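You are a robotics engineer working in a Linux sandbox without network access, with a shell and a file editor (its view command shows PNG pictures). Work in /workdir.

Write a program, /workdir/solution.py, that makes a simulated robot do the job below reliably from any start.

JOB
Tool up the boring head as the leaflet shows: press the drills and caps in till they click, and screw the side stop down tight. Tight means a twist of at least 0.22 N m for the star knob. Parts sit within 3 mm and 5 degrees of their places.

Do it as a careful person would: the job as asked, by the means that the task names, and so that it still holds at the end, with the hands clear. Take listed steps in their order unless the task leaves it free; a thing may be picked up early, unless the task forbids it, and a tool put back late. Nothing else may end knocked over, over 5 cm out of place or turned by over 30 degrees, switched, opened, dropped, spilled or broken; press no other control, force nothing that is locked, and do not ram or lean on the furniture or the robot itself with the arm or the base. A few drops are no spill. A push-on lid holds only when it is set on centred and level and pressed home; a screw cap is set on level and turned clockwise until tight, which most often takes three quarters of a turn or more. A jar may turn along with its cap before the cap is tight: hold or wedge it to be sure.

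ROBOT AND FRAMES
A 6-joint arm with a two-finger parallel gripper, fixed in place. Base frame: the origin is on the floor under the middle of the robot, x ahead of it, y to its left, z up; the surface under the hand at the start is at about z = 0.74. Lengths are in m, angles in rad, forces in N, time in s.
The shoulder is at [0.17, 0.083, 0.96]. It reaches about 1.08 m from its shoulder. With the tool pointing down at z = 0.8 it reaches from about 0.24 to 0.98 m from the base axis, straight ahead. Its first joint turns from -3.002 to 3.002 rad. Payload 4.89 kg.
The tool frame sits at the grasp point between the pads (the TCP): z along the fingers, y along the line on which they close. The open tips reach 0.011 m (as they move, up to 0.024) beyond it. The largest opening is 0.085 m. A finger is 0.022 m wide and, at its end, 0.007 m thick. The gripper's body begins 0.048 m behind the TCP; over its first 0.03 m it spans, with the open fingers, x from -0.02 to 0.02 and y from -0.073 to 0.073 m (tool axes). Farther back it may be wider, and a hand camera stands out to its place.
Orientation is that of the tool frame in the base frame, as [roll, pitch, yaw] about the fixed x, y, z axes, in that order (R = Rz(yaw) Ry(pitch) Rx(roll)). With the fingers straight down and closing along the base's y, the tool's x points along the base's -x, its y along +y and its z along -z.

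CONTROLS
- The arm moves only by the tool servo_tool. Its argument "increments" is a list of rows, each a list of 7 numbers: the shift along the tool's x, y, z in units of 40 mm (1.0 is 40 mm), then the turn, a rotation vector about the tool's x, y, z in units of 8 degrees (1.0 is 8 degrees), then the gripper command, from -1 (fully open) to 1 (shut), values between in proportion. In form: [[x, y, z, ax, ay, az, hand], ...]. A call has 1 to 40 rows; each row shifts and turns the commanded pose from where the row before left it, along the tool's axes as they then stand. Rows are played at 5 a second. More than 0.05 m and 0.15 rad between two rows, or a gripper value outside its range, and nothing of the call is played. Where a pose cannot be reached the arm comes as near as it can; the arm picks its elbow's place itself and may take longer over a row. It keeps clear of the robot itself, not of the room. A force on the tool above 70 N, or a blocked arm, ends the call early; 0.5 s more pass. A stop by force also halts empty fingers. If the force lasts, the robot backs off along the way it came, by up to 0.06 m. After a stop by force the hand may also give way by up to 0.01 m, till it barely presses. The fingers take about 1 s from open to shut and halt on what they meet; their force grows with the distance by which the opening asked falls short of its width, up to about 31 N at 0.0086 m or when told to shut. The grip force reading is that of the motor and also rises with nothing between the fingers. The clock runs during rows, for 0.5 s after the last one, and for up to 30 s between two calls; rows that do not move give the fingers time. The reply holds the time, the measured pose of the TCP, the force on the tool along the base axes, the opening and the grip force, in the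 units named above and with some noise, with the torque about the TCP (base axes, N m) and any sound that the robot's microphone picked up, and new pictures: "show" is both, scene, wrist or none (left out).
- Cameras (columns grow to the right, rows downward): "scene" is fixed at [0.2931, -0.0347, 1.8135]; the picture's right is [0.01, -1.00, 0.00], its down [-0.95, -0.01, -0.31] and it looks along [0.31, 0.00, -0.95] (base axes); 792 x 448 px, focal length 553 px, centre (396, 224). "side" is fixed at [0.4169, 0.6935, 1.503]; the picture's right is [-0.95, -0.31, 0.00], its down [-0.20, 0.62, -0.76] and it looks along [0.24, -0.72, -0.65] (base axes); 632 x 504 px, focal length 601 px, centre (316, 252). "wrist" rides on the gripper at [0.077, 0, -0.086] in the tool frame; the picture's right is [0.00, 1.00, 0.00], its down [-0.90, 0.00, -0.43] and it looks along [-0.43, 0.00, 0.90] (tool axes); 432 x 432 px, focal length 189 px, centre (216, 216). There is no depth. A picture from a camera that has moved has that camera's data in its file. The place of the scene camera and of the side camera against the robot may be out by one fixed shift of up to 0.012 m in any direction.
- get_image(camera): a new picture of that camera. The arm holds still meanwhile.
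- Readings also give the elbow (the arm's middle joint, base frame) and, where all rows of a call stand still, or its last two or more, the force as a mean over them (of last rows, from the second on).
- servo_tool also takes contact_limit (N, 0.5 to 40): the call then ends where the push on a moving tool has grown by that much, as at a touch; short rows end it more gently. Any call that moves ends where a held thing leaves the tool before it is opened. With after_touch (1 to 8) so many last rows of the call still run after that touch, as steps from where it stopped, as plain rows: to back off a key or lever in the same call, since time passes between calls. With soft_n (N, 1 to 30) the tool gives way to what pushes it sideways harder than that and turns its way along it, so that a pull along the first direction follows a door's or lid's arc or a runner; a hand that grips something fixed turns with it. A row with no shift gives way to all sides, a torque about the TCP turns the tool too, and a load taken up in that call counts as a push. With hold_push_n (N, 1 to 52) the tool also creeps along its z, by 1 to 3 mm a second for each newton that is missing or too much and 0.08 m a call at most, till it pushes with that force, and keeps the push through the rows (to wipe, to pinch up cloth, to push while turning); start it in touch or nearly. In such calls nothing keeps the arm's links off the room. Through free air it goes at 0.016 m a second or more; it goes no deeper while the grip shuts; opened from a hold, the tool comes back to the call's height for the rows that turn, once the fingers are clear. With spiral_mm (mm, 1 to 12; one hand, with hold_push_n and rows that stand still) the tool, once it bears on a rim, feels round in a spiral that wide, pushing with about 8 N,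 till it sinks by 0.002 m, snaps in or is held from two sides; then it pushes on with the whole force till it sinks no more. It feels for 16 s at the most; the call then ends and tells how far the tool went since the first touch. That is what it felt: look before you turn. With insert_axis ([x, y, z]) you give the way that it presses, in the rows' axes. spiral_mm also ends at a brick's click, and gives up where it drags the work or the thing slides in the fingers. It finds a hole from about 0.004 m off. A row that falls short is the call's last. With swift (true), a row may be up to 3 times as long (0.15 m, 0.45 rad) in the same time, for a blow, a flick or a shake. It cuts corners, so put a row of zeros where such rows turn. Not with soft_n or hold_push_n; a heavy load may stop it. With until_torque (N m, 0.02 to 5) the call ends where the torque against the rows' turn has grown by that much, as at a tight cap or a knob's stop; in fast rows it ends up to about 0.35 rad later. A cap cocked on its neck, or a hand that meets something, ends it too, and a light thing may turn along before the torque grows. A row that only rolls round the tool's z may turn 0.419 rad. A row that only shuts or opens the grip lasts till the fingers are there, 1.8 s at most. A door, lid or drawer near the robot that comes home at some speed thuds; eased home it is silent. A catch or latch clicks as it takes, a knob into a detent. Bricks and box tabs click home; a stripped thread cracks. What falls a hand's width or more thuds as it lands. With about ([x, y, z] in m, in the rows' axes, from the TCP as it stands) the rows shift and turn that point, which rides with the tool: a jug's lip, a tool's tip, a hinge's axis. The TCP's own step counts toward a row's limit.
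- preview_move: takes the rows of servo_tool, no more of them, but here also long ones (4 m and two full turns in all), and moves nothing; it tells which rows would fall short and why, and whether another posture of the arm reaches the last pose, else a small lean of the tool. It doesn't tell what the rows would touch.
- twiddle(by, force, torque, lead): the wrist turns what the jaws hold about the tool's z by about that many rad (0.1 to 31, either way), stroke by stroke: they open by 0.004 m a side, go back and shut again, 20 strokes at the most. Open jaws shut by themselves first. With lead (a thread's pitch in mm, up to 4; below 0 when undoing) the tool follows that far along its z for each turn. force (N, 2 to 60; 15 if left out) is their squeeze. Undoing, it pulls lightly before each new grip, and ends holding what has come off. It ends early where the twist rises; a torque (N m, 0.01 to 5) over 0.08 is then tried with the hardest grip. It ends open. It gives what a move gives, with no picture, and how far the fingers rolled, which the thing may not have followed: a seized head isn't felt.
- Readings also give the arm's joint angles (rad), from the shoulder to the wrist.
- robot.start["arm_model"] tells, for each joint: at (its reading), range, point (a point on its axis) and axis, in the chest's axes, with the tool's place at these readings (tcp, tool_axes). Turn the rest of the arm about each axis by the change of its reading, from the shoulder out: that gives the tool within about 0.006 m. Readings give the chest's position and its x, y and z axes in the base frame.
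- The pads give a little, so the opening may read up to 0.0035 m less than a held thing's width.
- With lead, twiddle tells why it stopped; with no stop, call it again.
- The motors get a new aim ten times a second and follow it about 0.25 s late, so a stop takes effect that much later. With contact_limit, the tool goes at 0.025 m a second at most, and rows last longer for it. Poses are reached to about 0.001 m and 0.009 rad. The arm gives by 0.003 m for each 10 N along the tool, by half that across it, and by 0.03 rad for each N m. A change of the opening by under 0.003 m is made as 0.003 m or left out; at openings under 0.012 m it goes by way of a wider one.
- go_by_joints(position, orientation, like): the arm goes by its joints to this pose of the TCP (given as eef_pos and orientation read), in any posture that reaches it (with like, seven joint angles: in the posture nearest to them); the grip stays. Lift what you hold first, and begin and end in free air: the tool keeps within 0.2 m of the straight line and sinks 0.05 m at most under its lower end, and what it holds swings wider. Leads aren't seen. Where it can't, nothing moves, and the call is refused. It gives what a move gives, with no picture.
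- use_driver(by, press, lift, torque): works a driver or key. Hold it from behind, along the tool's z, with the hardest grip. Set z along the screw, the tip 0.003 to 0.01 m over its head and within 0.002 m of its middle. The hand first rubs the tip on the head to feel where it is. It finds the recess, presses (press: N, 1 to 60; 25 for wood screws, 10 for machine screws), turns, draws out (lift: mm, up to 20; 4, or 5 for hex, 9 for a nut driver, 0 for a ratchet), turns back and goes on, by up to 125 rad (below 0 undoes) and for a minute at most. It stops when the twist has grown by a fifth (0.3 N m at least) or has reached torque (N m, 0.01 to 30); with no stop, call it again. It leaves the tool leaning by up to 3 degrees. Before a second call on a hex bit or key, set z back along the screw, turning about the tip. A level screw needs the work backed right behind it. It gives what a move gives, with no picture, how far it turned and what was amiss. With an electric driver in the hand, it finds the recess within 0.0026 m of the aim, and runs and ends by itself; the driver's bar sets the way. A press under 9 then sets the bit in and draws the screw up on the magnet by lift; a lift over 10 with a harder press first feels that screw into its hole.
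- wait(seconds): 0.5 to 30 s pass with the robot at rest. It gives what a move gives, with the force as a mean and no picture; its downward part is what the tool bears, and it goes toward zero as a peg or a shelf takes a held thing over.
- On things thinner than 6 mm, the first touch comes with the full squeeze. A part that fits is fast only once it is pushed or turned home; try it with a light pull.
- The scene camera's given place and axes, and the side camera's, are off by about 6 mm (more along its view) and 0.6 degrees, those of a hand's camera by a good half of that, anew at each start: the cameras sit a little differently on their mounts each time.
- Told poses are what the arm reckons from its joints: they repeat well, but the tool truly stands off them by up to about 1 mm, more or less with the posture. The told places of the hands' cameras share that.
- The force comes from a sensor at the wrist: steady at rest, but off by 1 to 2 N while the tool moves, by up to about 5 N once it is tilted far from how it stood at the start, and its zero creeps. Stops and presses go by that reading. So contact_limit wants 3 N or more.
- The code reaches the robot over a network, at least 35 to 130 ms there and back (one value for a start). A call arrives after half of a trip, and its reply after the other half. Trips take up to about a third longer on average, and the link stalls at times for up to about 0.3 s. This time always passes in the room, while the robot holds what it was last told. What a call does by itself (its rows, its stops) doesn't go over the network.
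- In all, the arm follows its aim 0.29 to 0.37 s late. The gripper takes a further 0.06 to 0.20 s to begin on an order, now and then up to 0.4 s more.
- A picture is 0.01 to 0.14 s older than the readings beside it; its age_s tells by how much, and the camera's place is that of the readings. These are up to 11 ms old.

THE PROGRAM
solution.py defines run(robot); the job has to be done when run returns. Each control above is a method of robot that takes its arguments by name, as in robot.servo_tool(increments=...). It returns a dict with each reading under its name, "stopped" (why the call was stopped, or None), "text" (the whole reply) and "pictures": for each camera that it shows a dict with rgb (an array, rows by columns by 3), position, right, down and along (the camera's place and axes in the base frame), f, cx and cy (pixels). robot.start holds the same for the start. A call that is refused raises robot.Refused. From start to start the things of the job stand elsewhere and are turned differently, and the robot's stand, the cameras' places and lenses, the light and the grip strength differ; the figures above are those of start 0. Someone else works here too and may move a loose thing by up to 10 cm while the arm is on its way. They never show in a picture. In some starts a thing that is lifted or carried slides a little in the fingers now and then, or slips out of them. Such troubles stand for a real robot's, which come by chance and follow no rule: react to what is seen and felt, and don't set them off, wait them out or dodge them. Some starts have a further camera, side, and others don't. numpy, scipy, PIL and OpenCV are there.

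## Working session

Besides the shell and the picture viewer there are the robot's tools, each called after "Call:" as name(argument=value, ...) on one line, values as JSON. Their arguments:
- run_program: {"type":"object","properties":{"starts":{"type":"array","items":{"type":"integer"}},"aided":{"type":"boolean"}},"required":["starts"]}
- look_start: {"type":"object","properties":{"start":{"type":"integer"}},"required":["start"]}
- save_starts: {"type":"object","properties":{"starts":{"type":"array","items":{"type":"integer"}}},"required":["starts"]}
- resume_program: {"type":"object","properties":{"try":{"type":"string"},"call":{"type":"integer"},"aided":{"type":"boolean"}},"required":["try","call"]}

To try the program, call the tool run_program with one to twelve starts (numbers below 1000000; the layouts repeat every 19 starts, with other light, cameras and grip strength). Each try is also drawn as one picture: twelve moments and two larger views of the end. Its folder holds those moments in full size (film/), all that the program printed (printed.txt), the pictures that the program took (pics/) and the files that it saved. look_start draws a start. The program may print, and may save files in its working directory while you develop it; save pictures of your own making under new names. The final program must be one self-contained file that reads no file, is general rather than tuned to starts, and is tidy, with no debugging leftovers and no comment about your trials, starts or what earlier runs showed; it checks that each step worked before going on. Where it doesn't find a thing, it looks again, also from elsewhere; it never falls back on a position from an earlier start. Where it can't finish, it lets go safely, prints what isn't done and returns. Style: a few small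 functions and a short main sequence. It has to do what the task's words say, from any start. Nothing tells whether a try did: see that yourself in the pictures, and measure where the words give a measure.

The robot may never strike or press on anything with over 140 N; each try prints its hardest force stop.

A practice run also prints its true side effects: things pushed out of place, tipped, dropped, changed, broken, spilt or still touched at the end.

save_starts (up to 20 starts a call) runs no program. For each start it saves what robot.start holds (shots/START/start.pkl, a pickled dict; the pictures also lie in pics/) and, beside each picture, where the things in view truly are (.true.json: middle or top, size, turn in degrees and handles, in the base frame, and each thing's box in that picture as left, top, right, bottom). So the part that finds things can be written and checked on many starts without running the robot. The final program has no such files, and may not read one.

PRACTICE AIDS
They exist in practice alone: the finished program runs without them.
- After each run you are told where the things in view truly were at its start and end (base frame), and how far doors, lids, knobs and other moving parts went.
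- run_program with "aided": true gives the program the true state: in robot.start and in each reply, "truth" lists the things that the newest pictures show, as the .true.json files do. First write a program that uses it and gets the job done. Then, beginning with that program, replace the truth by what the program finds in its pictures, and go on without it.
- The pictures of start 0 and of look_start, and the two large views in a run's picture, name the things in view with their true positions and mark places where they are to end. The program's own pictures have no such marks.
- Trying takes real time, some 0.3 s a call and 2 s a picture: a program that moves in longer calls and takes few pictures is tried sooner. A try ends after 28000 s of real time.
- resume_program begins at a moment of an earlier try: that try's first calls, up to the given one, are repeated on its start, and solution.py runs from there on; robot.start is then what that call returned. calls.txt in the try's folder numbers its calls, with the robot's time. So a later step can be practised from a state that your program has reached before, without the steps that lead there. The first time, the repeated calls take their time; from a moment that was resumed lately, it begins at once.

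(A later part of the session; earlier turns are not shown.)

View /workdir/runs/011_start5/film.png

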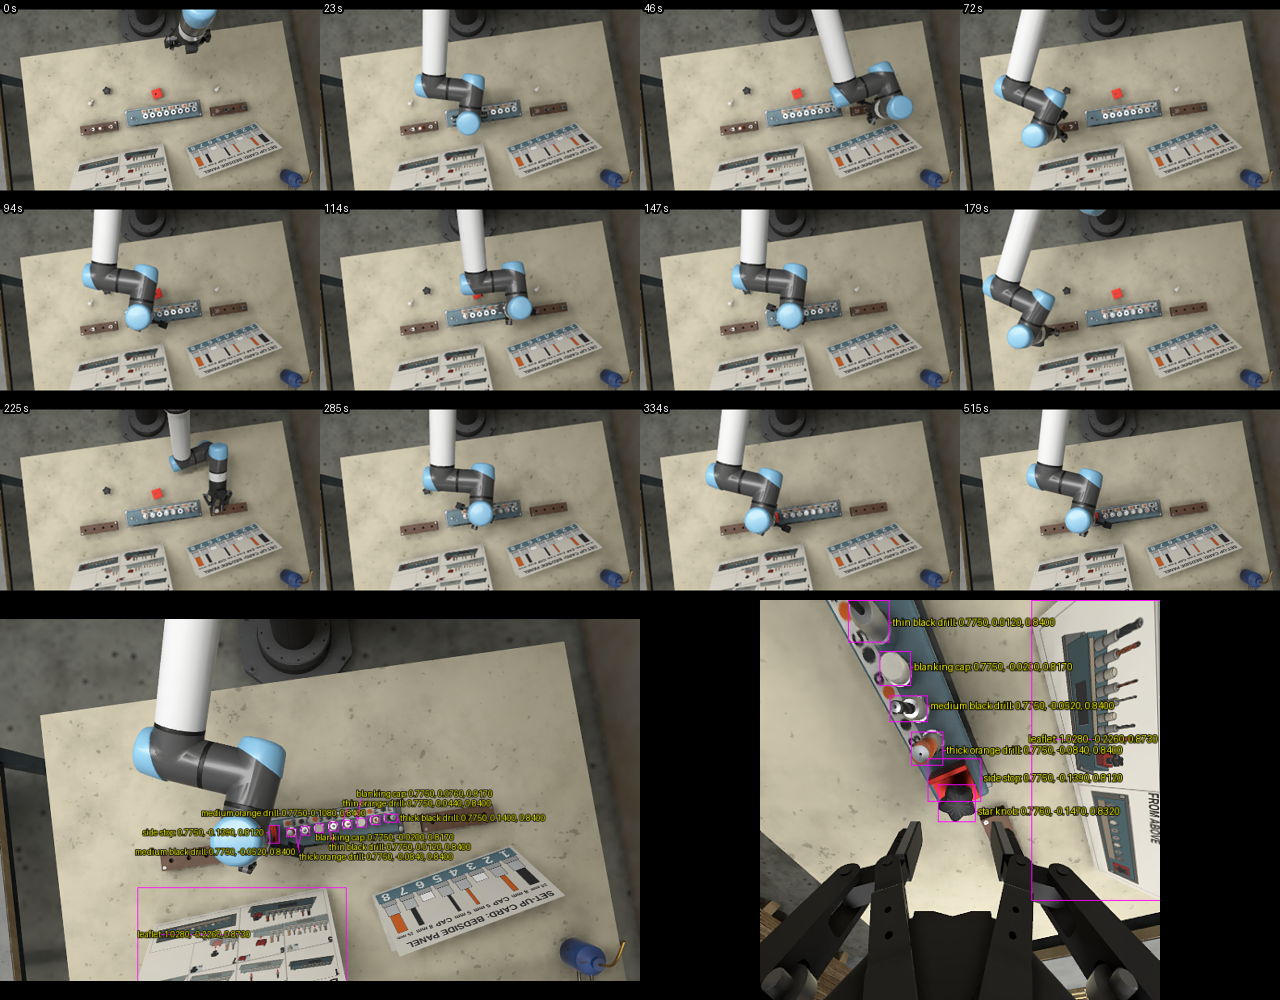

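```bash
cd /workdir && cat build.sh && wc -l src/* dev.py && cat src/a_*.py src/b_*.py src/c_*.py
```

```text
#!/bin/bash
# build.sh [extra files]: concatenates the parts
cd /workdir
cat src/[a-z]_*.py > vis.py
cat src/[a-z]_*.py "$@" > solution.py
python -c "import ast;ast.parse(open('solution.py').read())"
   74 src/a_base.py
  148 src/b_arm.py
  101 src/c_pic.py
  139 src/d_things.py
   74 src/e_head.py
  102 src/f_cell.py
   98 src/g_survey.py
   97 src/h_plan.py
  188 src/i_do.py
   58 dev.py
 1079 total
"""Tools up the boring head as its leaflet shows: six drills, two caps, the side stop and its knob.

Poses are 4 x 4 matrices in the base frame. Lengths are in m, angles in rad, forces in N.
"""
from collections import namedtuple
from functools import cache
from itertools import product
from operator import itemgetter

import cv2
import numpy as np
from scipy import ndimage
from scipy.optimize import least_squares, linear_sum_assignment
from scipy.spatial.transform import Rotation

TABLE = 0.74
UP = np.array([0.0, 0.0, 1.0])
DEG = np.pi / 180
first = itemgetter(0)


class Trouble(Exception):
    """A step did not work."""


# ---------------------------------------------------------------- poses

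def shift(x=0.0, y=0.0, z=0.0):
    pose = np.eye(4)
    pose[:3, 3] = x, y, z
    return pose


def turn(x=0.0, y=0.0, z=0.0):
    pose = np.eye(4)
    pose[:3, :3] = cv2.Rodrigues(np.array([x, y, z], float))[0]
    return pose


def flat(x, y, yaw, z=TABLE):
    return shift(x, y, z) @ turn(z=yaw)


def inverse(pose):
    return np.linalg.inv(pose)


def apply(pose, points):
    return np.asarray(points, float) @ pose[:3, :3].T + pose[:3, 3]


def yaw_of(pose):
    return np.arctan2(pose[1, 0], pose[0, 0])


def wrap(angle):
    return (angle + np.pi) % (2 * np.pi) - np.pi


def apart(a, b):
    """The distance and the angle between two poses."""
    cosine = (np.trace(a[:3, :3].T @ b[:3, :3]) - 1) / 2
    return np.linalg.norm(a[:3, 3] - b[:3, 3]), np.arccos(np.clip(cosine, -1, 1))


def hand(heading, lean=0.0):
    """The tool pointing down with its camera looking along heading; lean swings the fingers that way."""
    return turn(z=heading) @ turn(y=np.pi - lean)


def grid(*ranges):
    """The points of a box that is given as (from, to, count) for each axis."""
    return np.array(list(product(*(np.linspace(*r) for r in ranges))))


# ---------------------------------------------------------------- the arm and the room it needs

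OPEN = 0.085
CAMERA = shift(0.077, 0, -0.086) @ turn(y=-25.4 * DEG) @ turn(z=np.pi / 2)


def tip_reach(gap):
    """How far the fingertips reach beyond the TCP."""
    return np.sqrt(0.0572 ** 2 - (gap / 2 - 0.005) ** 2) - 0.033


@cache
def hand_spheres(gap):
    """Spheres (x, y, z, radius) in the tool frame that fill the hand."""
    tip, inner = tip_reach(gap), gap / 2
    knuckle = np.array([0, inner + 0.025, tip - 0.052])
    heel = np.array([0, 0.056 + gap * 0.13, -0.066 - gap * 0.27])
    finger = [(grid((-0.011, 0.011, 5), (inner, inner + 0.007, 2), (tip - 0.038, tip, 8)), 0.0),
              (grid((-0.007, 0.007, 4), (inner + 0.013, inner + 0.013, 1), (tip - 0.04, tip - 0.006, 8)), 0.0),
              (grid((-0.007, 0.007, 3), (inner + 0.009, inner + 0.009, 1), (tip - 0.055, tip - 0.045, 2)), 0.007),
              (np.linspace(knuckle, heel, 6) + [0.007, 0, 0], 0.0075),
              (np.linspace(knuckle, heel, 6) - [0.007, 0, 0], 0.0075),
              (grid((-0.012, 0.012, 3), (inner * 0.7 + 0.012, inner * 0.7 + 0.012, 1), (-0.06, -0.045, 2)), 0.008)]
    body = [(grid((-0.009, 0.009, 2), (-0.03, 0.03, 5), (-0.1, -0.064, 3)), 0.014),
            (grid((0, 0, 1), (0, 0, 1), (-0.26, -0.125, 6)), 0.043),
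            (grid((-0.04, -0.04, 1), (-0.007, 0.007, 2), (-0.112, -0.096, 2)), 0.018),
            (np.linspace([0.045, 0, -0.118], [0.082, 0, -0.1], 3), 0.02)]
    pieces = finger + [(points * [1, -1, 1], radius) for points, radius in finger] + body
    return np.vstack([np.column_stack([points, np.full(len(points), radius)]) for points, radius in pieces])


def clearance(spheres, blocks):
    """The least distance from spheres to upright blocks: rows of x, y, yaw, half sizes, rounding, top."""
    x, y, yaw, half_x, half_y, rounding, top = np.float32(blocks).T[:, :, None]
    spheres = np.float32(spheres)
    dx, dy = spheres[:, 0] - x, spheres[:, 1] - y
    u = np.abs(dx * np.cos(yaw) + dy * np.sin(yaw)) - half_x
    v = np.abs(dy * np.cos(yaw) - dx * np.sin(yaw)) - half_y
    side = np.sqrt(np.maximum(u, 0) ** 2 + np.maximum(v, 0) ** 2) + np.minimum(np.maximum(u, v), 0) - rounding
    over = spheres[:, 2] - top
    distance = np.sqrt(np.maximum(side, 0) ** 2 + np.maximum(over, 0) ** 2) + np.minimum(np.maximum(side, over), 0)
    return (distance - spheres[:, 3]).min()


def measured(reply):
    pose = shift(*reply["eef_pos"])
    pose[:3, :3] = Rotation.from_euler("xyz", reply["orientation"]).as_matrix()
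    return pose


class Arm:
    """Plays poses as rows, and knows which poses can be reached."""

    def __init__(self, robot):
        self.robot, self.reply = robot, robot.start
        self.aim, self.gap, self.sounds = measured(robot.start), OPEN, []
        model = robot.start["arm_model"]
        points, axis = np.array(model["point"]), np.array(model["axis"][1])
        spans = [b - a - (b - a) @ axis * axis for a, b in zip(points[2:4], points[3:5])]
        self.upper, self.fore = np.linalg.norm(spans, axis=1)
        self.offset = (points[5] - points[0]) @ axis
        self.shoulder = points[0] + robot.start["chest position"]
        self.wrist, self.length = 0.1, 0.242

    @property
    def pose(self):
        return measured(self.reply)

    def bearing(self, point):
        return np.arctan2(point[1] - self.shoulder[1], point[0] - self.shoulder[0])

    def links(self, pose):
        """Spheres that fill the wrist and forearm at this pose; None if it is out of reach."""
        centre = pose[:3, 3] - self.length * pose[:3, 2]
        radius = np.linalg.norm((centre - self.shoulder)[:2])
        if radius < 0.28:
            return None
        pan = self.bearing(centre) - np.arcsin(self.offset / radius)
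        normal = np.array([-np.sin(pan), np.cos(pan), 0])
        back = np.cross(normal, pose[:3, 2])
        if np.linalg.norm(back) < 0.5:
            return None
        back /= np.linalg.norm(back)
        joint = centre + self.wrist * back
        span = joint - self.offset * normal - self.shoulder
        far = np.linalg.norm(span)
        roll = np.arctan2(back @ pose[:3, 1], back @ pose[:3, 0])
        if not 0.26 < far < self.upper + self.fore - 0.008 or abs(roll) > 2.95:
            return None
        along = (self.upper ** 2 - self.fore ** 2 + far ** 2) / (2 * far)
        elbow = self.shoulder + (along * span + np.sqrt(self.upper ** 2 - along ** 2) * np.cross(span, normal)) / far
        spine = np.vstack([centre - 0.02 * pose[:3, 2], np.linspace(joint, joint - 0.14 * normal, 4),
                           centre + 0.05 * back, np.linspace(self.shoulder + span, elbow, 6)])
        return np.column_stack([spine, np.full(len(spine), 0.065)])

    def room(self, pose, gap, blocks, load=()):
        """The clearance of hand, load and arm at this pose; negative if it can't be taken."""
        links = self.links(pose)
        if links is None:
            return -1.0
        spheres = np.vstack([hand_spheres(round(gap, 3)), np.reshape(load, (-1, 4))])
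        spheres[:, :3] = apply(pose, spheres[:, :3])
        return clearance(np.vstack([spheres, links]), blocks)

    def between(self, start, end, step=0.04):
        """Poses on a straight line; the hand spins the way that its last joint allows."""
        def split(pose):
            axis = np.cross(-UP, pose[:3, 2])
            tilt = axis * np.arccos(np.clip(-pose[2, 2], -1, 1)) / max(np.linalg.norm(axis), 1e-9)
            centre = pose[:3, 3] - self.length * pose[:3, 2]
            pan = self.bearing(centre) - np.arcsin(min(1, self.offset / np.linalg.norm((centre - self.shoulder)[:2])))
            return np.r_[pose[:3, 3], tilt, pan + wrap(yaw_of(turn(*-tilt) @ pose @ inverse(hand(0))) - pan)]
        a, b = split(start), split(end)
        if apart(start, end)[1] < 0.3:
            b[6] = a[6] + wrap(b[6] - a[6])
        count = int(np.ceil(max(np.linalg.norm(b[:3] - a[:3]) / step, np.linalg.norm(b[3:] - a[3:]) / 0.11, 1)))
        return [shift(*v[:3]) @ turn(*v[3:6]) @ hand(v[6]) for v in np.linspace(a, b, count + 1)[1:]]

    def note(self, reply):
        self.reply = reply
        if reply.get("heard"):
            self.sounds.append(reply["heard"])
        return reply["stopped"] or ("out of reach" if "out of reach" in reply["text"] else None)

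    def play(self, poses, **options):
        """Runs through the poses. Returns why it was stopped, or None."""
        for index in range(0, len(poses), 40):
            rows = []
            for pose in poses[index:index + 40]:
                step, self.aim = inverse(self.aim) @ pose, pose
                spin = Rotation.from_matrix(step[:3, :3]).as_rotvec()
                rows.append(np.r_[step[:3, 3] / 0.04, spin / (8 * DEG), 1 - 2 * self.gap / OPEN].tolist())
            stopped = self.note(self.robot.servo_tool(increments=rows, **options))
            if stopped:
                self.aim = self.pose
                return stopped
        return None

    def line(self, end, step=0.04, **options):
        return self.play(self.between(self.aim, end, step), **options)

    def grip(self, gap):
        """Sets the opening and returns what it reads."""
        self.gap = min(gap, OPEN)
        self.play([self.aim])
        return self.reply["finger_gap"]



# ---------------------------------------------------------------- cameras and pictures

class Camera:
    def __init__(self, pose, f, shape, centre):
        self.pose, self.f, self.shape, self.centre = pose, f, shape, centre

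    def project(self, points):
        seen = (np.asarray(points) - self.pose[:3, 3]) @ self.pose[:3, :3]
        return self.centre + self.f * seen[..., :2] / np.maximum(seen[..., 2:], 0.01)

    def ground(self, pixels, height):
        """Where the rays through these pixels meet a level plane."""
        pixels = (np.asarray(pixels, float) - self.centre) / self.f
        rays = np.concatenate([pixels, np.ones_like(pixels[..., :1])], -1) @ self.pose[:3, :3].T
        return self.pose[:3, 3] + rays * (height - self.pose[2, 3]) / np.minimum(rays[..., 2:], -0.01)

    def scale(self, points):
        """Pixels to the metre at these points."""
        return self.f / np.maximum((np.asarray(points) - self.pose[:3, 3]) @ self.pose[:3, 2], 0.01)

    def sample(self, channel, points, outside=0.0):
        pixels = np.moveaxis(self.project(points)[..., ::-1], -1, 0)
        return ndimage.map_coordinates(channel.astype(np.float32), pixels, order=1, cval=outside)

    def cover(self, pieces):
        """The mask of convex pieces, each given by its corner points."""
        mask = np.zeros(self.shape, np.uint8)
        for points in pieces:
            pixels = np.clip(self.project(points), -3000, 3000)
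            cv2.fillConvexPoly(mask, cv2.convexHull(np.round(pixels * 16).astype(np.int32)), 1, shift=4)
        return mask

    def window(self, points, margin, size=160):
        """A camera that shows just these points and a margin, and the map from its pixels to this one's."""
        pixels, rim = self.project(points), margin * self.scale(np.mean(points, 0))
        low, high = pixels.min(0) - rim, pixels.max(0) + rim
        zoom = size / np.sqrt(np.prod(high - low))
        shape = tuple(np.ceil((high - low) * zoom).astype(int)[::-1])
        return (Camera(self.pose, self.f * zoom, shape, (self.centre - low) * zoom),
                np.array([[1 / zoom, 0, low[0]], [0, 1 / zoom, low[1]]]))


def smooth(channel, weight):
    """The weighted mean of a channel round each pixel."""
    return cv2.GaussianBlur(channel * weight, (0, 0), 14) / (cv2.GaussianBlur(weight, (0, 0), 14) + 0.01)


class Picture(Camera):
    """Its channels blue, red and light are logs relative to the bench top."""

    def __init__(self, shot, fix=np.eye(4), hand_pieces=()):
        self.told = shift(*shot["position"])
        self.told[:3, :3] = Rotation.from_matrix(np.array([shot["right"], shot["down"], shot["along"]]).T).as_matrix()
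        rgb = cv2.GaussianBlur(np.asarray(shot["rgb"], np.float32), (0, 0), 0.7)
        super().__init__(self.told @ fix, shot["f"], rgb.shape[:2], np.array([shot["cx"], shot["cy"]]) - 0.5)
        self.fingers = self.cover(hand_pieces)
        r, g, b = np.moveaxis(np.log(rgb + 6), -1, 0)
        blue, red, light = b - (r + g) / 2, r - g, (r + g + b) / 3
        lit = light > np.percentile(light, 85) - 0.6
        counts, edges = np.histogram(blue[lit], 200, (-0.7, 0.3))
        counts = ndimage.gaussian_filter1d(counts.astype(float), 3)
        peaks = (counts >= ndimage.maximum_filter1d(counts, 7)) & (counts > 0.3 * counts.max())
        bench = lit & (np.abs(blue - edges[np.argmax(peaks)]) < 0.03)
        self.blue, self.red, self.light = (c - np.median(c[bench]) for c in (blue, red, light))
        for _ in range(2):
            bench = ((np.abs(self.blue) < 0.035) & (np.abs(self.red) < 0.05) & (self.light > -1.2)).astype(np.float32)
            self.blue -= smooth(self.blue, bench)
        self.shade = self.light - smooth(self.light, bench)

    def evidence(self, paint):
        """For each pixel, from -1 to 1, whether it shows this paint."""
        yellow = -self.blue - self.red / 2
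        tests = {
            "red": lambda: [(self.red - 0.5) / 0.25, (0.25 - yellow) / 0.15],
            "orange": lambda: [(self.red - 0.22) / 0.12, (yellow - 0.13) / 0.1],
            "brown": lambda: [(self.red - 0.1) / 0.06, (0.7 - self.red) / 0.1, (-0.25 - self.shade) / 0.15],
            "black": lambda: [(-0.25 - self.shade) / 0.1, (0.15 - self.red) / 0.1,
                              np.maximum((self.blue - 0.08) / 0.04, (-0.7 - self.shade) / 0.2)],
            "white": lambda: [(self.blue - 0.035) / 0.03, (0.25 - self.blue) / 0.05, (self.shade + 0.45) / 0.15],
            "paper": lambda: [np.maximum((self.blue - 0.035) / 0.03, (-0.8 - self.light) / 0.3)]}
        return np.min(tests[paint](), 0).clip(-1, 1).astype(np.float32)

    def blobs(self, mask, height, least, most):
        """The places, at that height, of the patches of a mask whose area in square mm lies between two bounds."""
        _, _, stats, centres = cv2.connectedComponentsWithStats(mask.astype(np.uint8))
        places = self.ground(centres[1:], height)
        areas = stats[1:, 4] * (1000 / self.scale(places)) ** 2
        return places[(areas > least) & (areas < most)]


def hand_pieces(tool, gap):
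    """Convex pieces that hold what the hand's camera sees of the hand."""
    tip, inner = tip_reach(gap), gap / 2
    pad = grid((-0.012, 0.012, 2), (inner - 0.001, inner + 0.015, 2), (tip - 0.045, tip + 0.002, 2))
    links = np.vstack([grid((-0.02, 0.02, 2), (inner - 0.001, inner + 0.036, 2), (tip - 0.05, tip - 0.05, 1)),
                       grid((-0.014, 0.014, 2), (inner - 0.001, inner + 0.03, 2), (tip - 0.04, tip - 0.04, 1)),
                       grid((-0.022, 0.022, 2), (0, 0.08, 2), (-0.085, -0.085, 1))])
    palm = grid((-0.022, 0.022, 2), (-0.045, 0.045, 2), (-0.085, -0.046, 2))
    return [apply(tool, points) for points in (pad, links, pad * [1, -1, 1], links * [1, -1, 1], palm)]
```

```bash
cd /workdir && cat src/d_*.py src/e_*.py src/f_*.py
```

```text
# ---------------------------------------------------------------- the things
# A shape is a list of convex pieces. Its origin is the middle of its foot, as it stands when fitted.
# The head's lies under the middle of its row of chucks: x to the back, y towards chuck 1.

def cylinder(radius, low, high, x=0.0, y=0.0):
    return np.array([[x + radius * np.cos(a), y + radius * np.sin(a), z]
                     for z in (low, high) for a in np.arange(16) * np.pi / 8])


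def box(xs, ys, zs):
    return grid((*xs, 2), (*ys, 2), (*zs, 2))


def tent(depth, width, height):
    """A standing card, in level slices."""
    levels = [box((z * np.tan(30 * DEG) - depth / 2, depth / 2 - 0.04 * z / height), (-width / 2, width / 2), (z, z))
              for z in np.linspace(0, height, 9)]
    return [np.vstack(pair) for pair in zip(levels, levels[1:])]


def drill(size):
    return [cylinder(0.005, 0, SHANK), cylinder(0.0095, SHANK, 0.039), cylinder(size / 2, 0.039, 0.078)]


SHANK, DECK, CHUCK_TOP, STUD_TOP, RACK_TOP, BLOCK = 0.015, 0.058, 0.076, 0.091, 0.022, 0.018
BORES = np.array([[0, 0.112 - 0.032 * i, CHUCK_TOP] for i in range(8)])
DOTS = BORES + [-0.0215, -0.0058, DECK - CHUCK_TOP]
STUD = np.array([0, -0.174, DECK])
SIZES = {"thick": 0.015, "medium": 0.008, "thin": 0.005}
SLOTS = np.array([[0, 0.042 * i - 0.063, RACK_TOP] for i in range(4)])

HEAD = ([box((-0.042, 0.042), (-0.212, 0.157), (0, 0.006)), box((-0.033, 0.033), (-0.198, 0.136), (0, DECK)),
         cylinder(0.007, 0, 0.011, 0.032, 0.147), cylinder(0.007, 0, 0.011, -0.032, -0.202),
         cylinder(0.004, DECK, STUD_TOP, *STUD[:2]), cylinder(0.003, DECK, 0.067, 0.0125, -0.154)]
        + [cylinder(0.012, DECK, CHUCK_TOP, *bore[:2]) for bore in BORES])
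RACK = [box((-0.0225, 0.0225), (-0.0875, 0.0875), (0, RACK_TOP))]
CAP = [cylinder(0.005, 0, SHANK), cylinder(0.01, SHANK, 0.032)]
STOP = [box((-0.022, 0.022), (-0.016, 0.03), (0, BLOCK)), box((-0.022, 0.022), (0.024, 0.03), (0, 0.028))]
KNOB = ([cylinder(0.009, 0, 0.013), cylinder(0.009, 0.013, 0.02), cylinder(0.013, 0.02, 0.032)]
        + [apply(turn(z=k * 72 * DEG), cylinder(0.006, 0.02, 0.032, 0.0135)) for k in range(5)])


class Thing:
    def __init__(self, name, shape, paint, pose=None, ways=4, handle=0, bare=0, rests=(np.eye(4),)):
        """ways: from how many sides it can be gripped; handle: by which piece; bare: how many of its first pieces
        are not painted; rests: how it can lie on the bench."""
        self.name, self.shape, self.paint, self.pose = name, shape, paint, pose
        self.ways, self.handle, self.bare, self.rests = ways, handle, bare, rests

    def pieces(self, pose=None):
        return [apply(self.pose if pose is None else pose, piece) for piece in self.shape]

    def middle(self, pose=None):
        points = np.vstack(self.shape)
        return apply(self.pose if pose is None else pose, (points.min(0) + points.max(0)) / 2)

    def blocks(self):
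        rows = []
        for piece in self.pieces():
            outline = cv2.convexHull(np.float32(piece[:, :2] * 1000))
            (x, y), (long, wide), angle = cv2.minAreaRect(outline)
            rounding = min(long, wide) if cv2.contourArea(outline) < 0.82 * long * wide else 0
            rows.append([x / 1000, y / 1000, angle * DEG, (long - rounding) / 2000, (wide - rounding) / 2000,
                         rounding / 2000, piece[:, 2].max()])
        return rows


def lying(shape, tilt):
    """How a shape rests on the bench when it is turned over by this pose."""
    points = apply(tilt, np.vstack(shape))
    return shift(*-points[:, :2].mean(0), -points[:, 2].min()) @ tilt


# ---------------------------------------------------------------- finding things in pictures

def masked(picture, paint, others):
    """The evidence for a paint; it is nil where the hand or other things are seen."""
    hidden = picture.cover([piece for other in others for piece in other.pieces()])
    return picture.evidence(paint) * (1 - (cv2.dilate(hidden, np.ones((3, 3))) | picture.fingers))


def likeness(thing, pose, views, margin):
    """A function that rates poses near this one: 1 if the paint just fills the outline in all views."""
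    windows = []
    for picture, evidence in views:
        camera, affine = picture.window(np.vstack(thing.pieces(pose)), margin)
        patch = cv2.warpAffine(evidence, affine, camera.shape[::-1], flags=cv2.INTER_LINEAR | cv2.WARP_INVERSE_MAP)
        rim = max(0.003, 2.5 / picture.scale(thing.middle(pose))) * camera.scale(thing.middle(pose))
        windows.append((camera, patch, cv2.getStructuringElement(cv2.MORPH_ELLIPSE, (2 * round(rim) + 1,) * 2)))

    def rate(pose):
        total, weight, pieces = 0.0, 0.2, thing.pieces(pose)[thing.bare:]
        for camera, patch, disc in windows:
            inside = camera.cover(pieces)
            for sign, mask in ((1, inside), (-1, cv2.dilate(inside, disc) - inside)):
                total += sign * cv2.mean(patch, mask)[0]
                weight += 0.2 + 0.8 * cv2.mean(np.abs(patch), mask)[0]
        return total / (weight - 0.2)
    return rate


def moved(thing, pose, x, y, yaw):
    middle = thing.middle(pose)
    return shift(x, y) @ shift(*middle) @ turn(z=yaw) @ shift(*-middle) @ pose


def fit(thing, pose, views, step, turns=1):
    """Slides and turns a thing to where it best fits the views. Returns how well it fits, and the pose."""
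    radius = np.ptp(np.vstack(thing.shape), axis=0).max() / 2
    rate = likeness(thing, pose, views, 3 * step + (0.5 * radius if turns > 1 else 0.004))
    finest = 0.15 / max(picture.scale(thing.middle(pose)) for picture, _ in views)

    def climb(pose, step, last, moves):
        best = rate(pose)
        while step >= last:
            tries = [moved(thing, pose, *move * [step, step, step / radius]) for move in moves]
            scores = [rate(one) for one in tries]
            if max(scores) > best:
                best, pose = max(scores), tries[np.argmax(scores)]
            else:
                step /= 2
        return best, pose
    starts = [moved(thing, pose, 0, 0, 2 * np.pi * k / turns) for k in range(turns)]
    best, pose = max((climb(start, step, step / 2, np.vstack([np.eye(3), -np.eye(3)])) for start in starts), key=first)
    return climb(pose, step / 2, finest, grid(*[(-1, 1, 3)] * 3)) if best > 0.3 else (best, pose)


def search(thing, pictures, others, within):
    """The places where a thing may lie on the bench, best first: (how well it fits, pose)."""
    views = [(picture, masked(picture, thing.paint, others)) for picture in pictures]
    size = np.sort(np.ptp(np.vstack(thing.shape), axis=0))
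    area, found = size[1] * size[2] * 1e6, []
    for place in views[0][0].blobs(views[0][1] > 0.2, TABLE + size[0] / 2, 0.12 * area, 4 * area):
        if within(place):
            found += [fit(thing, flat(*place[:2], 0) @ rest, views, size[2] / 10, turns=8)
                      for rest in thing.rests]
    return sorted(found, key=first, reverse=True)


def spot_head(picture):
    """The head's rough pose from the four orange dots on its label, or None."""
    orange = picture.evidence("orange") > 0
    dots = picture.blobs(orange, TABLE + DECK, 25, 300)
    paint = grid((0.022, 0.022, 1), (-0.19, 0.11, 12), (DECK, DECK, 1))
    best, best_score = None, 2.2
    for a, b in product(dots, dots):
        if abs(np.linalg.norm(a - b) - 0.192) < 0.014:
            pose = flat(*(a + b)[:2] / 2, np.arctan2(*(a - b)[1::-1]) - np.pi / 2)
            pose = pose @ shift(*-DOTS[1::2, :2].mean(0))
            score = (picture.sample(orange, apply(pose, DOTS[1::2])).mean()
                     + picture.sample(picture.light < -0.6, apply(pose, DOTS[::2])).mean()
                     + picture.sample(picture.blue > 0.25, apply(pose, paint)).mean())
            if score > best_score:
                best, best_score = pose, score
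    return best


def find_disc(picture, channel, point, radius, reach):
    """Finds a level disc near a point that is darker in the channel than its rim: how well it shows, and its offset."""
    half = round((radius + reach + 0.002) / 0.0002)
    offsets = grid((-half, half, 2 * half + 1), (-half, half, 2 * half + 1), (0, 0, 1)) * 0.0002
    if picture.sample(picture.fingers, point + offsets[::37], outside=1).any():
        return 0.0, np.zeros(3)
    patch = picture.sample(channel, point + offsets).reshape(2 * half + 1, -1)
    edge = round((radius + 0.002) / 0.0002)
    beyond = (np.hypot(*np.mgrid[-edge:edge + 1, -edge:edge + 1]) * 0.0002 - radius) / 0.0007
    kernel = beyond * np.exp(-beyond ** 2 / 2)
    match = cv2.matchTemplate(patch, kernel.astype(np.float32), cv2.TM_CCOEFF_NORMED)
    found = np.array(np.unravel_index(np.argmax(match), match.shape))
    if match.max() < 0.15 or found.min() == 0 or found.max() == len(match) - 1:
        return 0.0, np.zeros(3)
    return match.max(), np.r_[(found - len(match) // 2) * 0.0002, 0]


def hole_offset(pictures, point, radius):
    """How well a hole shows near a point in several pictures, and its offset from the point."""
    scores, offsets = zip(*(find_disc(picture, picture.light, point, radius, 0.003) for picture in pictures))
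    return np.mean(scores), np.dot(scores, offsets) / max(sum(scores), 0.1)


def calibrate(pictures, head):
    """Fits the head's pose and the hand camera's true seat to the dots and bores in several pictures."""
    def unpack(values):
        fix = shift(*values[4:7]) @ turn(*values[7:])
        for picture in pictures:
            picture.pose = picture.told @ fix
        return head @ flat(*values[:3], z=values[3]), fix

    def misfit(values):
        pose = unpack(values)[0]
        errors = [picture.project(apply(pose, point)) - pixel for picture, point, pixel in marks]
        return np.r_[np.ravel(errors) / 0.3, values[3] / 0.001, values[4:7] / 0.004, values[7:] / 0.007]

    discs = ([(point, 0.0062, "blue") for point in DOTS[1::2]] + [(point, 0.0062, "light") for point in DOTS[::2]]
             + [(point, 0.0053, "light") for point in BORES])
    values = np.zeros(10)
    for chosen, reach in ((discs[:4], 0.014), (discs, 0.003), (discs, 0.002)):
        pose = unpack(values)[0]
        marks = []
        for picture, (point, radius, channel) in product(pictures, chosen):
            score, offset = find_disc(picture, getattr(picture, channel), apply(pose, point), radius, reach)
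            if score:
                marks.append((picture, point, picture.project(apply(pose, point) + offset)))
        if len(marks) < 0.4 * len(chosen) * len(pictures):
            raise Trouble("the head's marks are not to be seen")
        result = least_squares(misfit, values, loss="soft_l1", x_scale=0.001)
        values = result.x
    if np.median(np.abs(result.fun)) > 3:
        raise Trouble("the pictures of the head do not agree")
    return unpack(values)



# ---------------------------------------------------------------- getting about and looking

def raised(pose, height):
    return shift(z=height) @ pose


class Cell:
    """The arm, its cameras and what is known of the things round it."""

    def __init__(self, robot):
        self.robot, self.arm, self.things = robot, Arm(robot), []
        self.hand_fix, self.scene_fix = np.eye(4), np.eye(4)
        self.head = self.add(Thing("head", HEAD, "paper"))
        self.slots, self.held, self.in_hand = [], None, None
        shot = robot.start["pictures"]["wrist"]
        self.lens = shot["f"], shot["rgb"].shape[:2], np.array([shot["cx"], shot["cy"]])

    def add(self, thing):
        self.things.append(thing)
        return thing

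    def others(self, *but):
        return [thing for thing in self.things if thing.pose is not None and thing not in (*but, self.held)]

    def blocks(self, *but):
        return np.array([[0, 0, 0, 3, 3, 0, TABLE]] + [row for thing in self.others(*but) for row in thing.blocks()])

    def load(self):
        """What the hand holds, as spheres in the tool frame."""
        points = np.vstack(self.held.pieces(self.in_hand)) if self.held else np.zeros((0, 3))
        return np.column_stack([points, np.zeros(len(points))])

    def picture(self):
        shot = self.robot.get_image(camera="wrist")["pictures"]["wrist"]
        return Picture(shot, self.hand_fix, hand_pieces(self.arm.pose, self.arm.reply["finger_gap"]))

    def scene(self):
        return Picture(self.robot.get_image(camera="scene")["pictures"]["scene"], self.scene_fix)

    def way(self, goal):
        """A path to the goal that keeps clear of everything, or None."""
        arm, blocks, load = self.arm, self.blocks(), self.load()

        def room(pose):
            return arm.room(pose, arm.gap, blocks, load)

        def aside(pose, rise, pull):
            return shift(-pull * np.cos(arm.bearing(pose[:3, 3])), -pull * np.sin(arm.bearing(pose[:3, 3])), rise) @ pose
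        margin = min(0.015, room(arm.aim) - 0.002, room(goal) - 0.002)
        for rise, pull in sorted(product(np.arange(6) * 0.035, np.arange(4) * 0.07), key=sum):
            top = min(arm.aim[2, 3], goal[2, 3]) + rise
            stops = [arm.aim] + [aside(pose, max(top - pose[2, 3], 0), pull) for pose in (arm.aim, goal)] + [goal]
            legs = list(zip(stops, stops[1:]))
            if all(room(pose) > (0.015 if leg == 1 else margin) or apart(pose, goal)[0] < 1e-6
                   for leg, ends in enumerate(legs) for pose in arm.between(*ends, 0.015)):
                return [pose for ends in legs if apart(*ends)[0] + apart(*ends)[1] > 1e-4
                        for pose in arm.between(*ends) + [ends[1]]] or [goal]
        return None

    def travel(self, goal):
        path = self.way(goal)
        stopped = self.arm.play(path) if path else "no free way"
        if stopped:
            raise Trouble(f"the arm did not get there: {stopped}")

    def look(self, target, heading, slant, distance):
        """A picture of the target, from as near to the wished view as the hand can get."""
        blocks = self.blocks()
        views = grid((-180, 165, 24), (-45, 45, 10), (-25, 55, 9), (0, 0.09, 4)) * [DEG, DEG, DEG, 1]
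        views = views[np.abs(views[:, 2] - views[:, 1] - 15 * DEG) < 25 * DEG]
        costs = np.abs(views - [0, 0, slant, 0]) @ [0.5, 0.7, 3, 8]
        for swing, lean, tilt, more in views[np.argsort(costs)]:
            ray, tool = hand(heading + swing, tilt)[:3, 2], hand(heading + swing, lean)
            tool[:3, 3] = target - (distance + more) * ray - (tool @ CAMERA)[:3, 3]
            sight = np.column_stack([target - np.outer(np.linspace(0.04, distance, 8), ray), np.full(8, 0.005)])
            if self.arm.room(tool, self.arm.gap, blocks, self.load()) > 0.02 and clearance(sight, blocks) > 0:
                if self.way(tool):
                    self.travel(tool)
                    return self.picture()
        raise Trouble("there is no room to look from")

    def overviews(self):
        """Pictures of the whole bench: the fixed camera's with the arm out of its way, then the hand's from high up."""
        here = self.arm.bearing(self.arm.aim[:3, 3])
        ahead = here if self.head.pose is None else self.arm.bearing(self.head.pose[:3, 3])

        def station(bearing, radius, lean):
            place = self.arm.shoulder[:2] + radius * np.array([np.cos(bearing), np.sin(bearing)])
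            self.travel(shift(*place, TABLE + 0.34) @ hand(bearing, lean))
        for side in (1, -1) if here > ahead else (-1, 1):
            station(ahead + 0.8 * side, 0.55, 0)
            yield self.scene()
        for swing in (0.6, 0.3, 0, -0.3, -0.6):
            for radius in (0.5, 0.68):
                station(ahead + swing, radius, 0)
                yield self.picture()

    def within(self, place):
        """Whether a place belongs to the work area round the head."""
        return (np.abs(apply(inverse(self.head.pose), place)[:2] - [0, -0.03]) < [0.35, 0.65]).all()
```

```bash
cd /workdir && cat src/g_*.py src/h_*.py
```

```text
# ---------------------------------------------------------------- the survey

def find_cards(cell, picture):
    for name, shape in (("leaflet", tent(0.193, 0.42, 0.265)), ("set-up card", tent(0.143, 0.36, 0.179))):
        card = Thing(name, shape, "paper")
        views = [(picture, masked(picture, card.paint, cell.others()))]
        score, card.pose = max((fit(card, cell.head.pose @ shift(0.24, y), views, 0.03)
                                for y in np.linspace(-0.45, 0.45, 10)), key=first)
        if score < 0.6:
            raise Trouble(f"the {name} is not to be seen")
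        cell.add(card)


def find_head(cell):
    """Finds the head and the cards, and calibrates both cameras on the head."""
    cell.head.pose = spot_head(Picture(cell.robot.start["pictures"]["scene"]))
    for overview in cell.overviews():
        cell.things[1:] = []
        rough = spot_head(overview)
        if rough is None:
            continue
        try:
            cell.head.pose = rough
            find_cards(cell, overview)
            pictures = [cell.look(apply(rough, [0, y, CHUCK_TOP]), yaw_of(rough) + swing * DEG, slant * DEG, 0.15)
                        for y, swing, slant in ((0, 0, 15), (0.04, 75, 15), (0, 0, 45), (-0.06, -75, 15), (-0.08, 0, 25))]
            near = next((pose for pose in map(spot_head, pictures) if pose is not None), rough)
            cell.head.pose, cell.hand_fix = calibrate(pictures, near)
        except Trouble:
            continue
        correction = cell.head.pose @ inverse(rough)
        for card in cell.things[1:]:
            card.pose = correction @ card.pose
        overview.pose = correction @ overview.pose
        cell.scene_fix = inverse(overview.told) @ overview.pose
        return overview
    raise Trouble("the head was not found")


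def sight(cell, thing, picture, least=0.6):
    """Sets a thing's pose to its best place in the picture, if there is one."""
    found = search(thing, [picture], cell.others(thing), cell.within)
    if found and found[0][0] > least:
        thing.pose = found[0][1]
    return found and found[0][0] > least


def seek(cell, thing):
    """Looks over the bench for a thing whose place isn't known."""
    thing.pose = None
    if not any(sight(cell, thing, picture) for picture in cell.overviews()):
        raise Trouble(f"the {thing.name} was not found")


def survey_rack(cell, rack):
    """Measures a rack. Returns, for each slot, the pose of a drill in it and the pictures that show it."""
    pictures = [cell.look(rack.middle() + 0.02 * UP, yaw_of(cell.head.pose) + swing, 35 * DEG, 0.19) for swing in (0.45, -0.45)]
    for step in (0.004, 0.001):
        drills = [Thing("drill", drill(0.015), None, rack.pose @ shift(*slot - SHANK * UP)) for slot in SLOTS]
        views = [(picture, masked(picture, rack.paint, cell.others(rack) + drills)) for picture in pictures]
        score, rack.pose = fit(rack, rack.pose, views, step)
    if score < 0.6:
        raise Trouble("a rack is not where it seemed to be")
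    return pictures


def survey_drills(cell, racks):
    """Tells which drill stands in which slot of the racks."""
    drills = [Thing(f"{thickness} {paint} drill", drill(size), paint, ways=24, handle=1, bare=2)
              for thickness, size in SIZES.items() for paint in ("black", "orange")]
    pictures = [survey_rack(cell, rack) for rack in racks]
    scores = np.zeros((len(drills), len(racks), len(SLOTS)))
    for d, r, s in np.ndindex(scores.shape):
        pose = racks[r].pose @ shift(*SLOTS[s] - SHANK * UP)
        views = [(picture, masked(picture, drills[d].paint, [])) for picture in pictures[r]]
        scores[d, r, s] = likeness(drills[d], pose, views, 0.005)(pose)
    for rack, shown, empty in zip(racks, pictures, scores.max(0).argmin(1)):
        rack.pose = shift(*hole_offset(shown, apply(rack.pose, SLOTS[empty]), 0.0053)[1]) @ rack.pose
        cell.slots += [rack.pose @ shift(*slot - SHANK * UP) for slot in SLOTS]
    scores = scores.reshape(len(drills), -1)
    for d, s in zip(*linear_sum_assignment(-scores)):
        cell.add(drills[d]).pose = cell.slots[s] if scores[d, s] > 0.15 else None
    return drills


def survey(cell):
    """Finds everything. Returns the parts to be fitted, by name."""
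    overview = find_head(cell)
    racks = [Thing("rack", RACK, "brown") for _ in range(2)]
    loose = [Thing("side stop", STOP, "red"), Thing("star knob", KNOB, "black", ways=10, handle=1)]
    loose += [Thing(name, CAP, "white", ways=24, handle=1, rests=[lying(CAP, turn(y=np.pi / 2))])
              for name in ("first cap", "second cap")]
    for thing in racks + loose:
        if not sight(cell, cell.add(thing), overview):
            seek(cell, thing)
    return {part.name: part for part in loose + survey_drills(cell, racks)}


# ---------------------------------------------------------------- choosing grasps

Move = namedtuple("Move", "grip width opening goal")
LEANS = np.array([0, 12, -12, 24, -24, 35, -35, 45, -45, 53, -53]) * DEG
HOVER, RELEASE, MOST_LEAN = 0.05, 0.008, 56 * DEG


def upright(pose):
    return pose[2, 2] > 0.9


def spins(pose, count=24):
    return [shift(*pose[:3, 3]) @ turn(z=2 * np.pi * k / count) @ shift(*-pose[:3, 3]) @ pose for k in range(count)]


def lean_of(tool):
    return np.arccos(np.clip(-tool[2, 2], -1, 1))


def strain(arm, tool, gap, blocks):
    """The cost of working at a pose: it grows with lack of room, and is infinite if it can't be done."""
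    if arm.links(raised(tool, HOVER + 0.03)) is None or arm.room(tool, gap, blocks) < 0.001:
        return np.inf
    lack = 1 - min(arm.room(raised(tool, 0.006), gap, blocks) / 0.008, 1)
    return 4 * lack ** 2 + 0.05 * abs(wrap(yaw_of(tool) + np.pi - arm.bearing(tool[:3, 3])))


def grasps(part, pose):
    """The grips on a part that rests at this pose, cheapest first: (cost, tool pose, width)."""
    points, low = np.vstack(part.pieces(pose)), part.pieces(pose)[part.handle][:, 2].min() + 0.003
    on_end = abs(pose[2, 2]) > 0.9
    yaw, ways = (yaw_of(pose), part.ways) if on_end else (np.arctan2(pose[1, 2], pose[0, 2]), 24)
    found = []
    for way in range(ways):
        frame = turn(z=yaw + np.pi / 2 + 2 * np.pi * way / ways)
        ahead, across, _ = (points @ frame[:3, :3]).T
        touches = [(ahead[side].min() + ahead[side].max()) / 2
                   for side in (across < across.min() + 0.0006, across > across.max() - 0.0006)]
        square, width = on_end or way % 12 == 6, np.ptp(across)
        if np.ptp(touches) > 0.013 or width > OPEN - 0.01:
            continue
        for lean, off in product(LEANS if square else LEANS[:5], (0,) if on_end else (0, 0.003, -0.003)):
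            height = low + 0.01 * np.cos(lean) + 0.011 * abs(np.sin(lean))
            tool = (frame @ shift(np.mean(touches) + off, across.min() + width / 2, height) @ hand(0, lean)
                    @ shift(z=0.01 - tip_reach(width)))
            found.append((abs(lean) + lean ** 2 + 30 * abs(off) + 5 * width + (0 if square else 0.5), tool, width))
    return sorted(found, key=first)


def plan(cell, part, pose, goals, most_lean=MOST_LEAN, enough=0.1):
    """The cheapest move that takes a part from this pose to one of the goals, or None."""
    blocks, own = cell.blocks(part), Thing(part.name, part.shape, None, pose).blocks()
    best, move = np.inf, None
    for cost, tool, width in grasps(part, pose):
        grip = inverse(pose) @ tool
        leans = [lean_of(goal @ grip) for goal in goals]
        options = [(lean + lean ** 2, goal) for lean, goal in zip(leans, goals) if lean < most_lean and cost + lean < best]
        if options:
            extra, opening = min((more + strain(cell.arm, tool, min(width + slack, OPEN), np.vstack([blocks, own])), width + slack)
                                 for slack, more in ((0.016, 0), (0.009, 0.3)))
            for more, goal in options:
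                total = cost + extra + more
                if total < best - enough:
                    total += strain(cell.arm, goal @ grip, width + RELEASE, blocks)
                    if total < best:
                        best, move = total, Move(grip, width, opening, goal)
    return move


def stages(cell, part):
    """Where a part may be put down on its way, group by group: (resting pose, poses to let go at)."""
    if part.ways == 24:
        taken = [other.pose[:3, 3] for other in cell.others(part)]
        yield [(slot, spins(raised(slot, 0.005))) for slot in cell.slots
               if np.linalg.norm(taken - slot[:3, 3], axis=1).min() > 0.01]
    blocks = cell.blocks(part)[1:]
    spots = apply(cell.head.pose, grid((-0.2, -0.14, 2), (-0.21, 0.21, 7), (0, 0, 1)))
    spots = sorted(spots, key=lambda spot: -min(clearance(np.r_[spot, 0][None], blocks), 0.12) + abs(spot[0] - 0.65) / 10)
    for rest in part.rests:
        poses = [flat(*spot[:2], yaw, cell.head.pose[2, 3]) @ rest for spot in spots[:2] for yaw in np.arange(8) * 45 * DEG]
        yield [(pose, [pose]) for pose in poses]


def next_move(cell, part, goals, most_lean):
    """The first move of the shortest chain of moves that brings a part to a goal, and whether it is the last."""
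    move = plan(cell, part, part.pose, goals, most_lean)
    if move:
        return move, True
    for group in stages(cell, part):
        goals = [pose for rest, poses in group if plan(cell, part, rest, goals, most_lean, enough=99) for pose in poses]
        most_lean = MOST_LEAN
        move = plan(cell, part, part.pose, goals)
        if move:
            return move, False
    raise Trouble(f"there is no way to grip the {part.name}")
```

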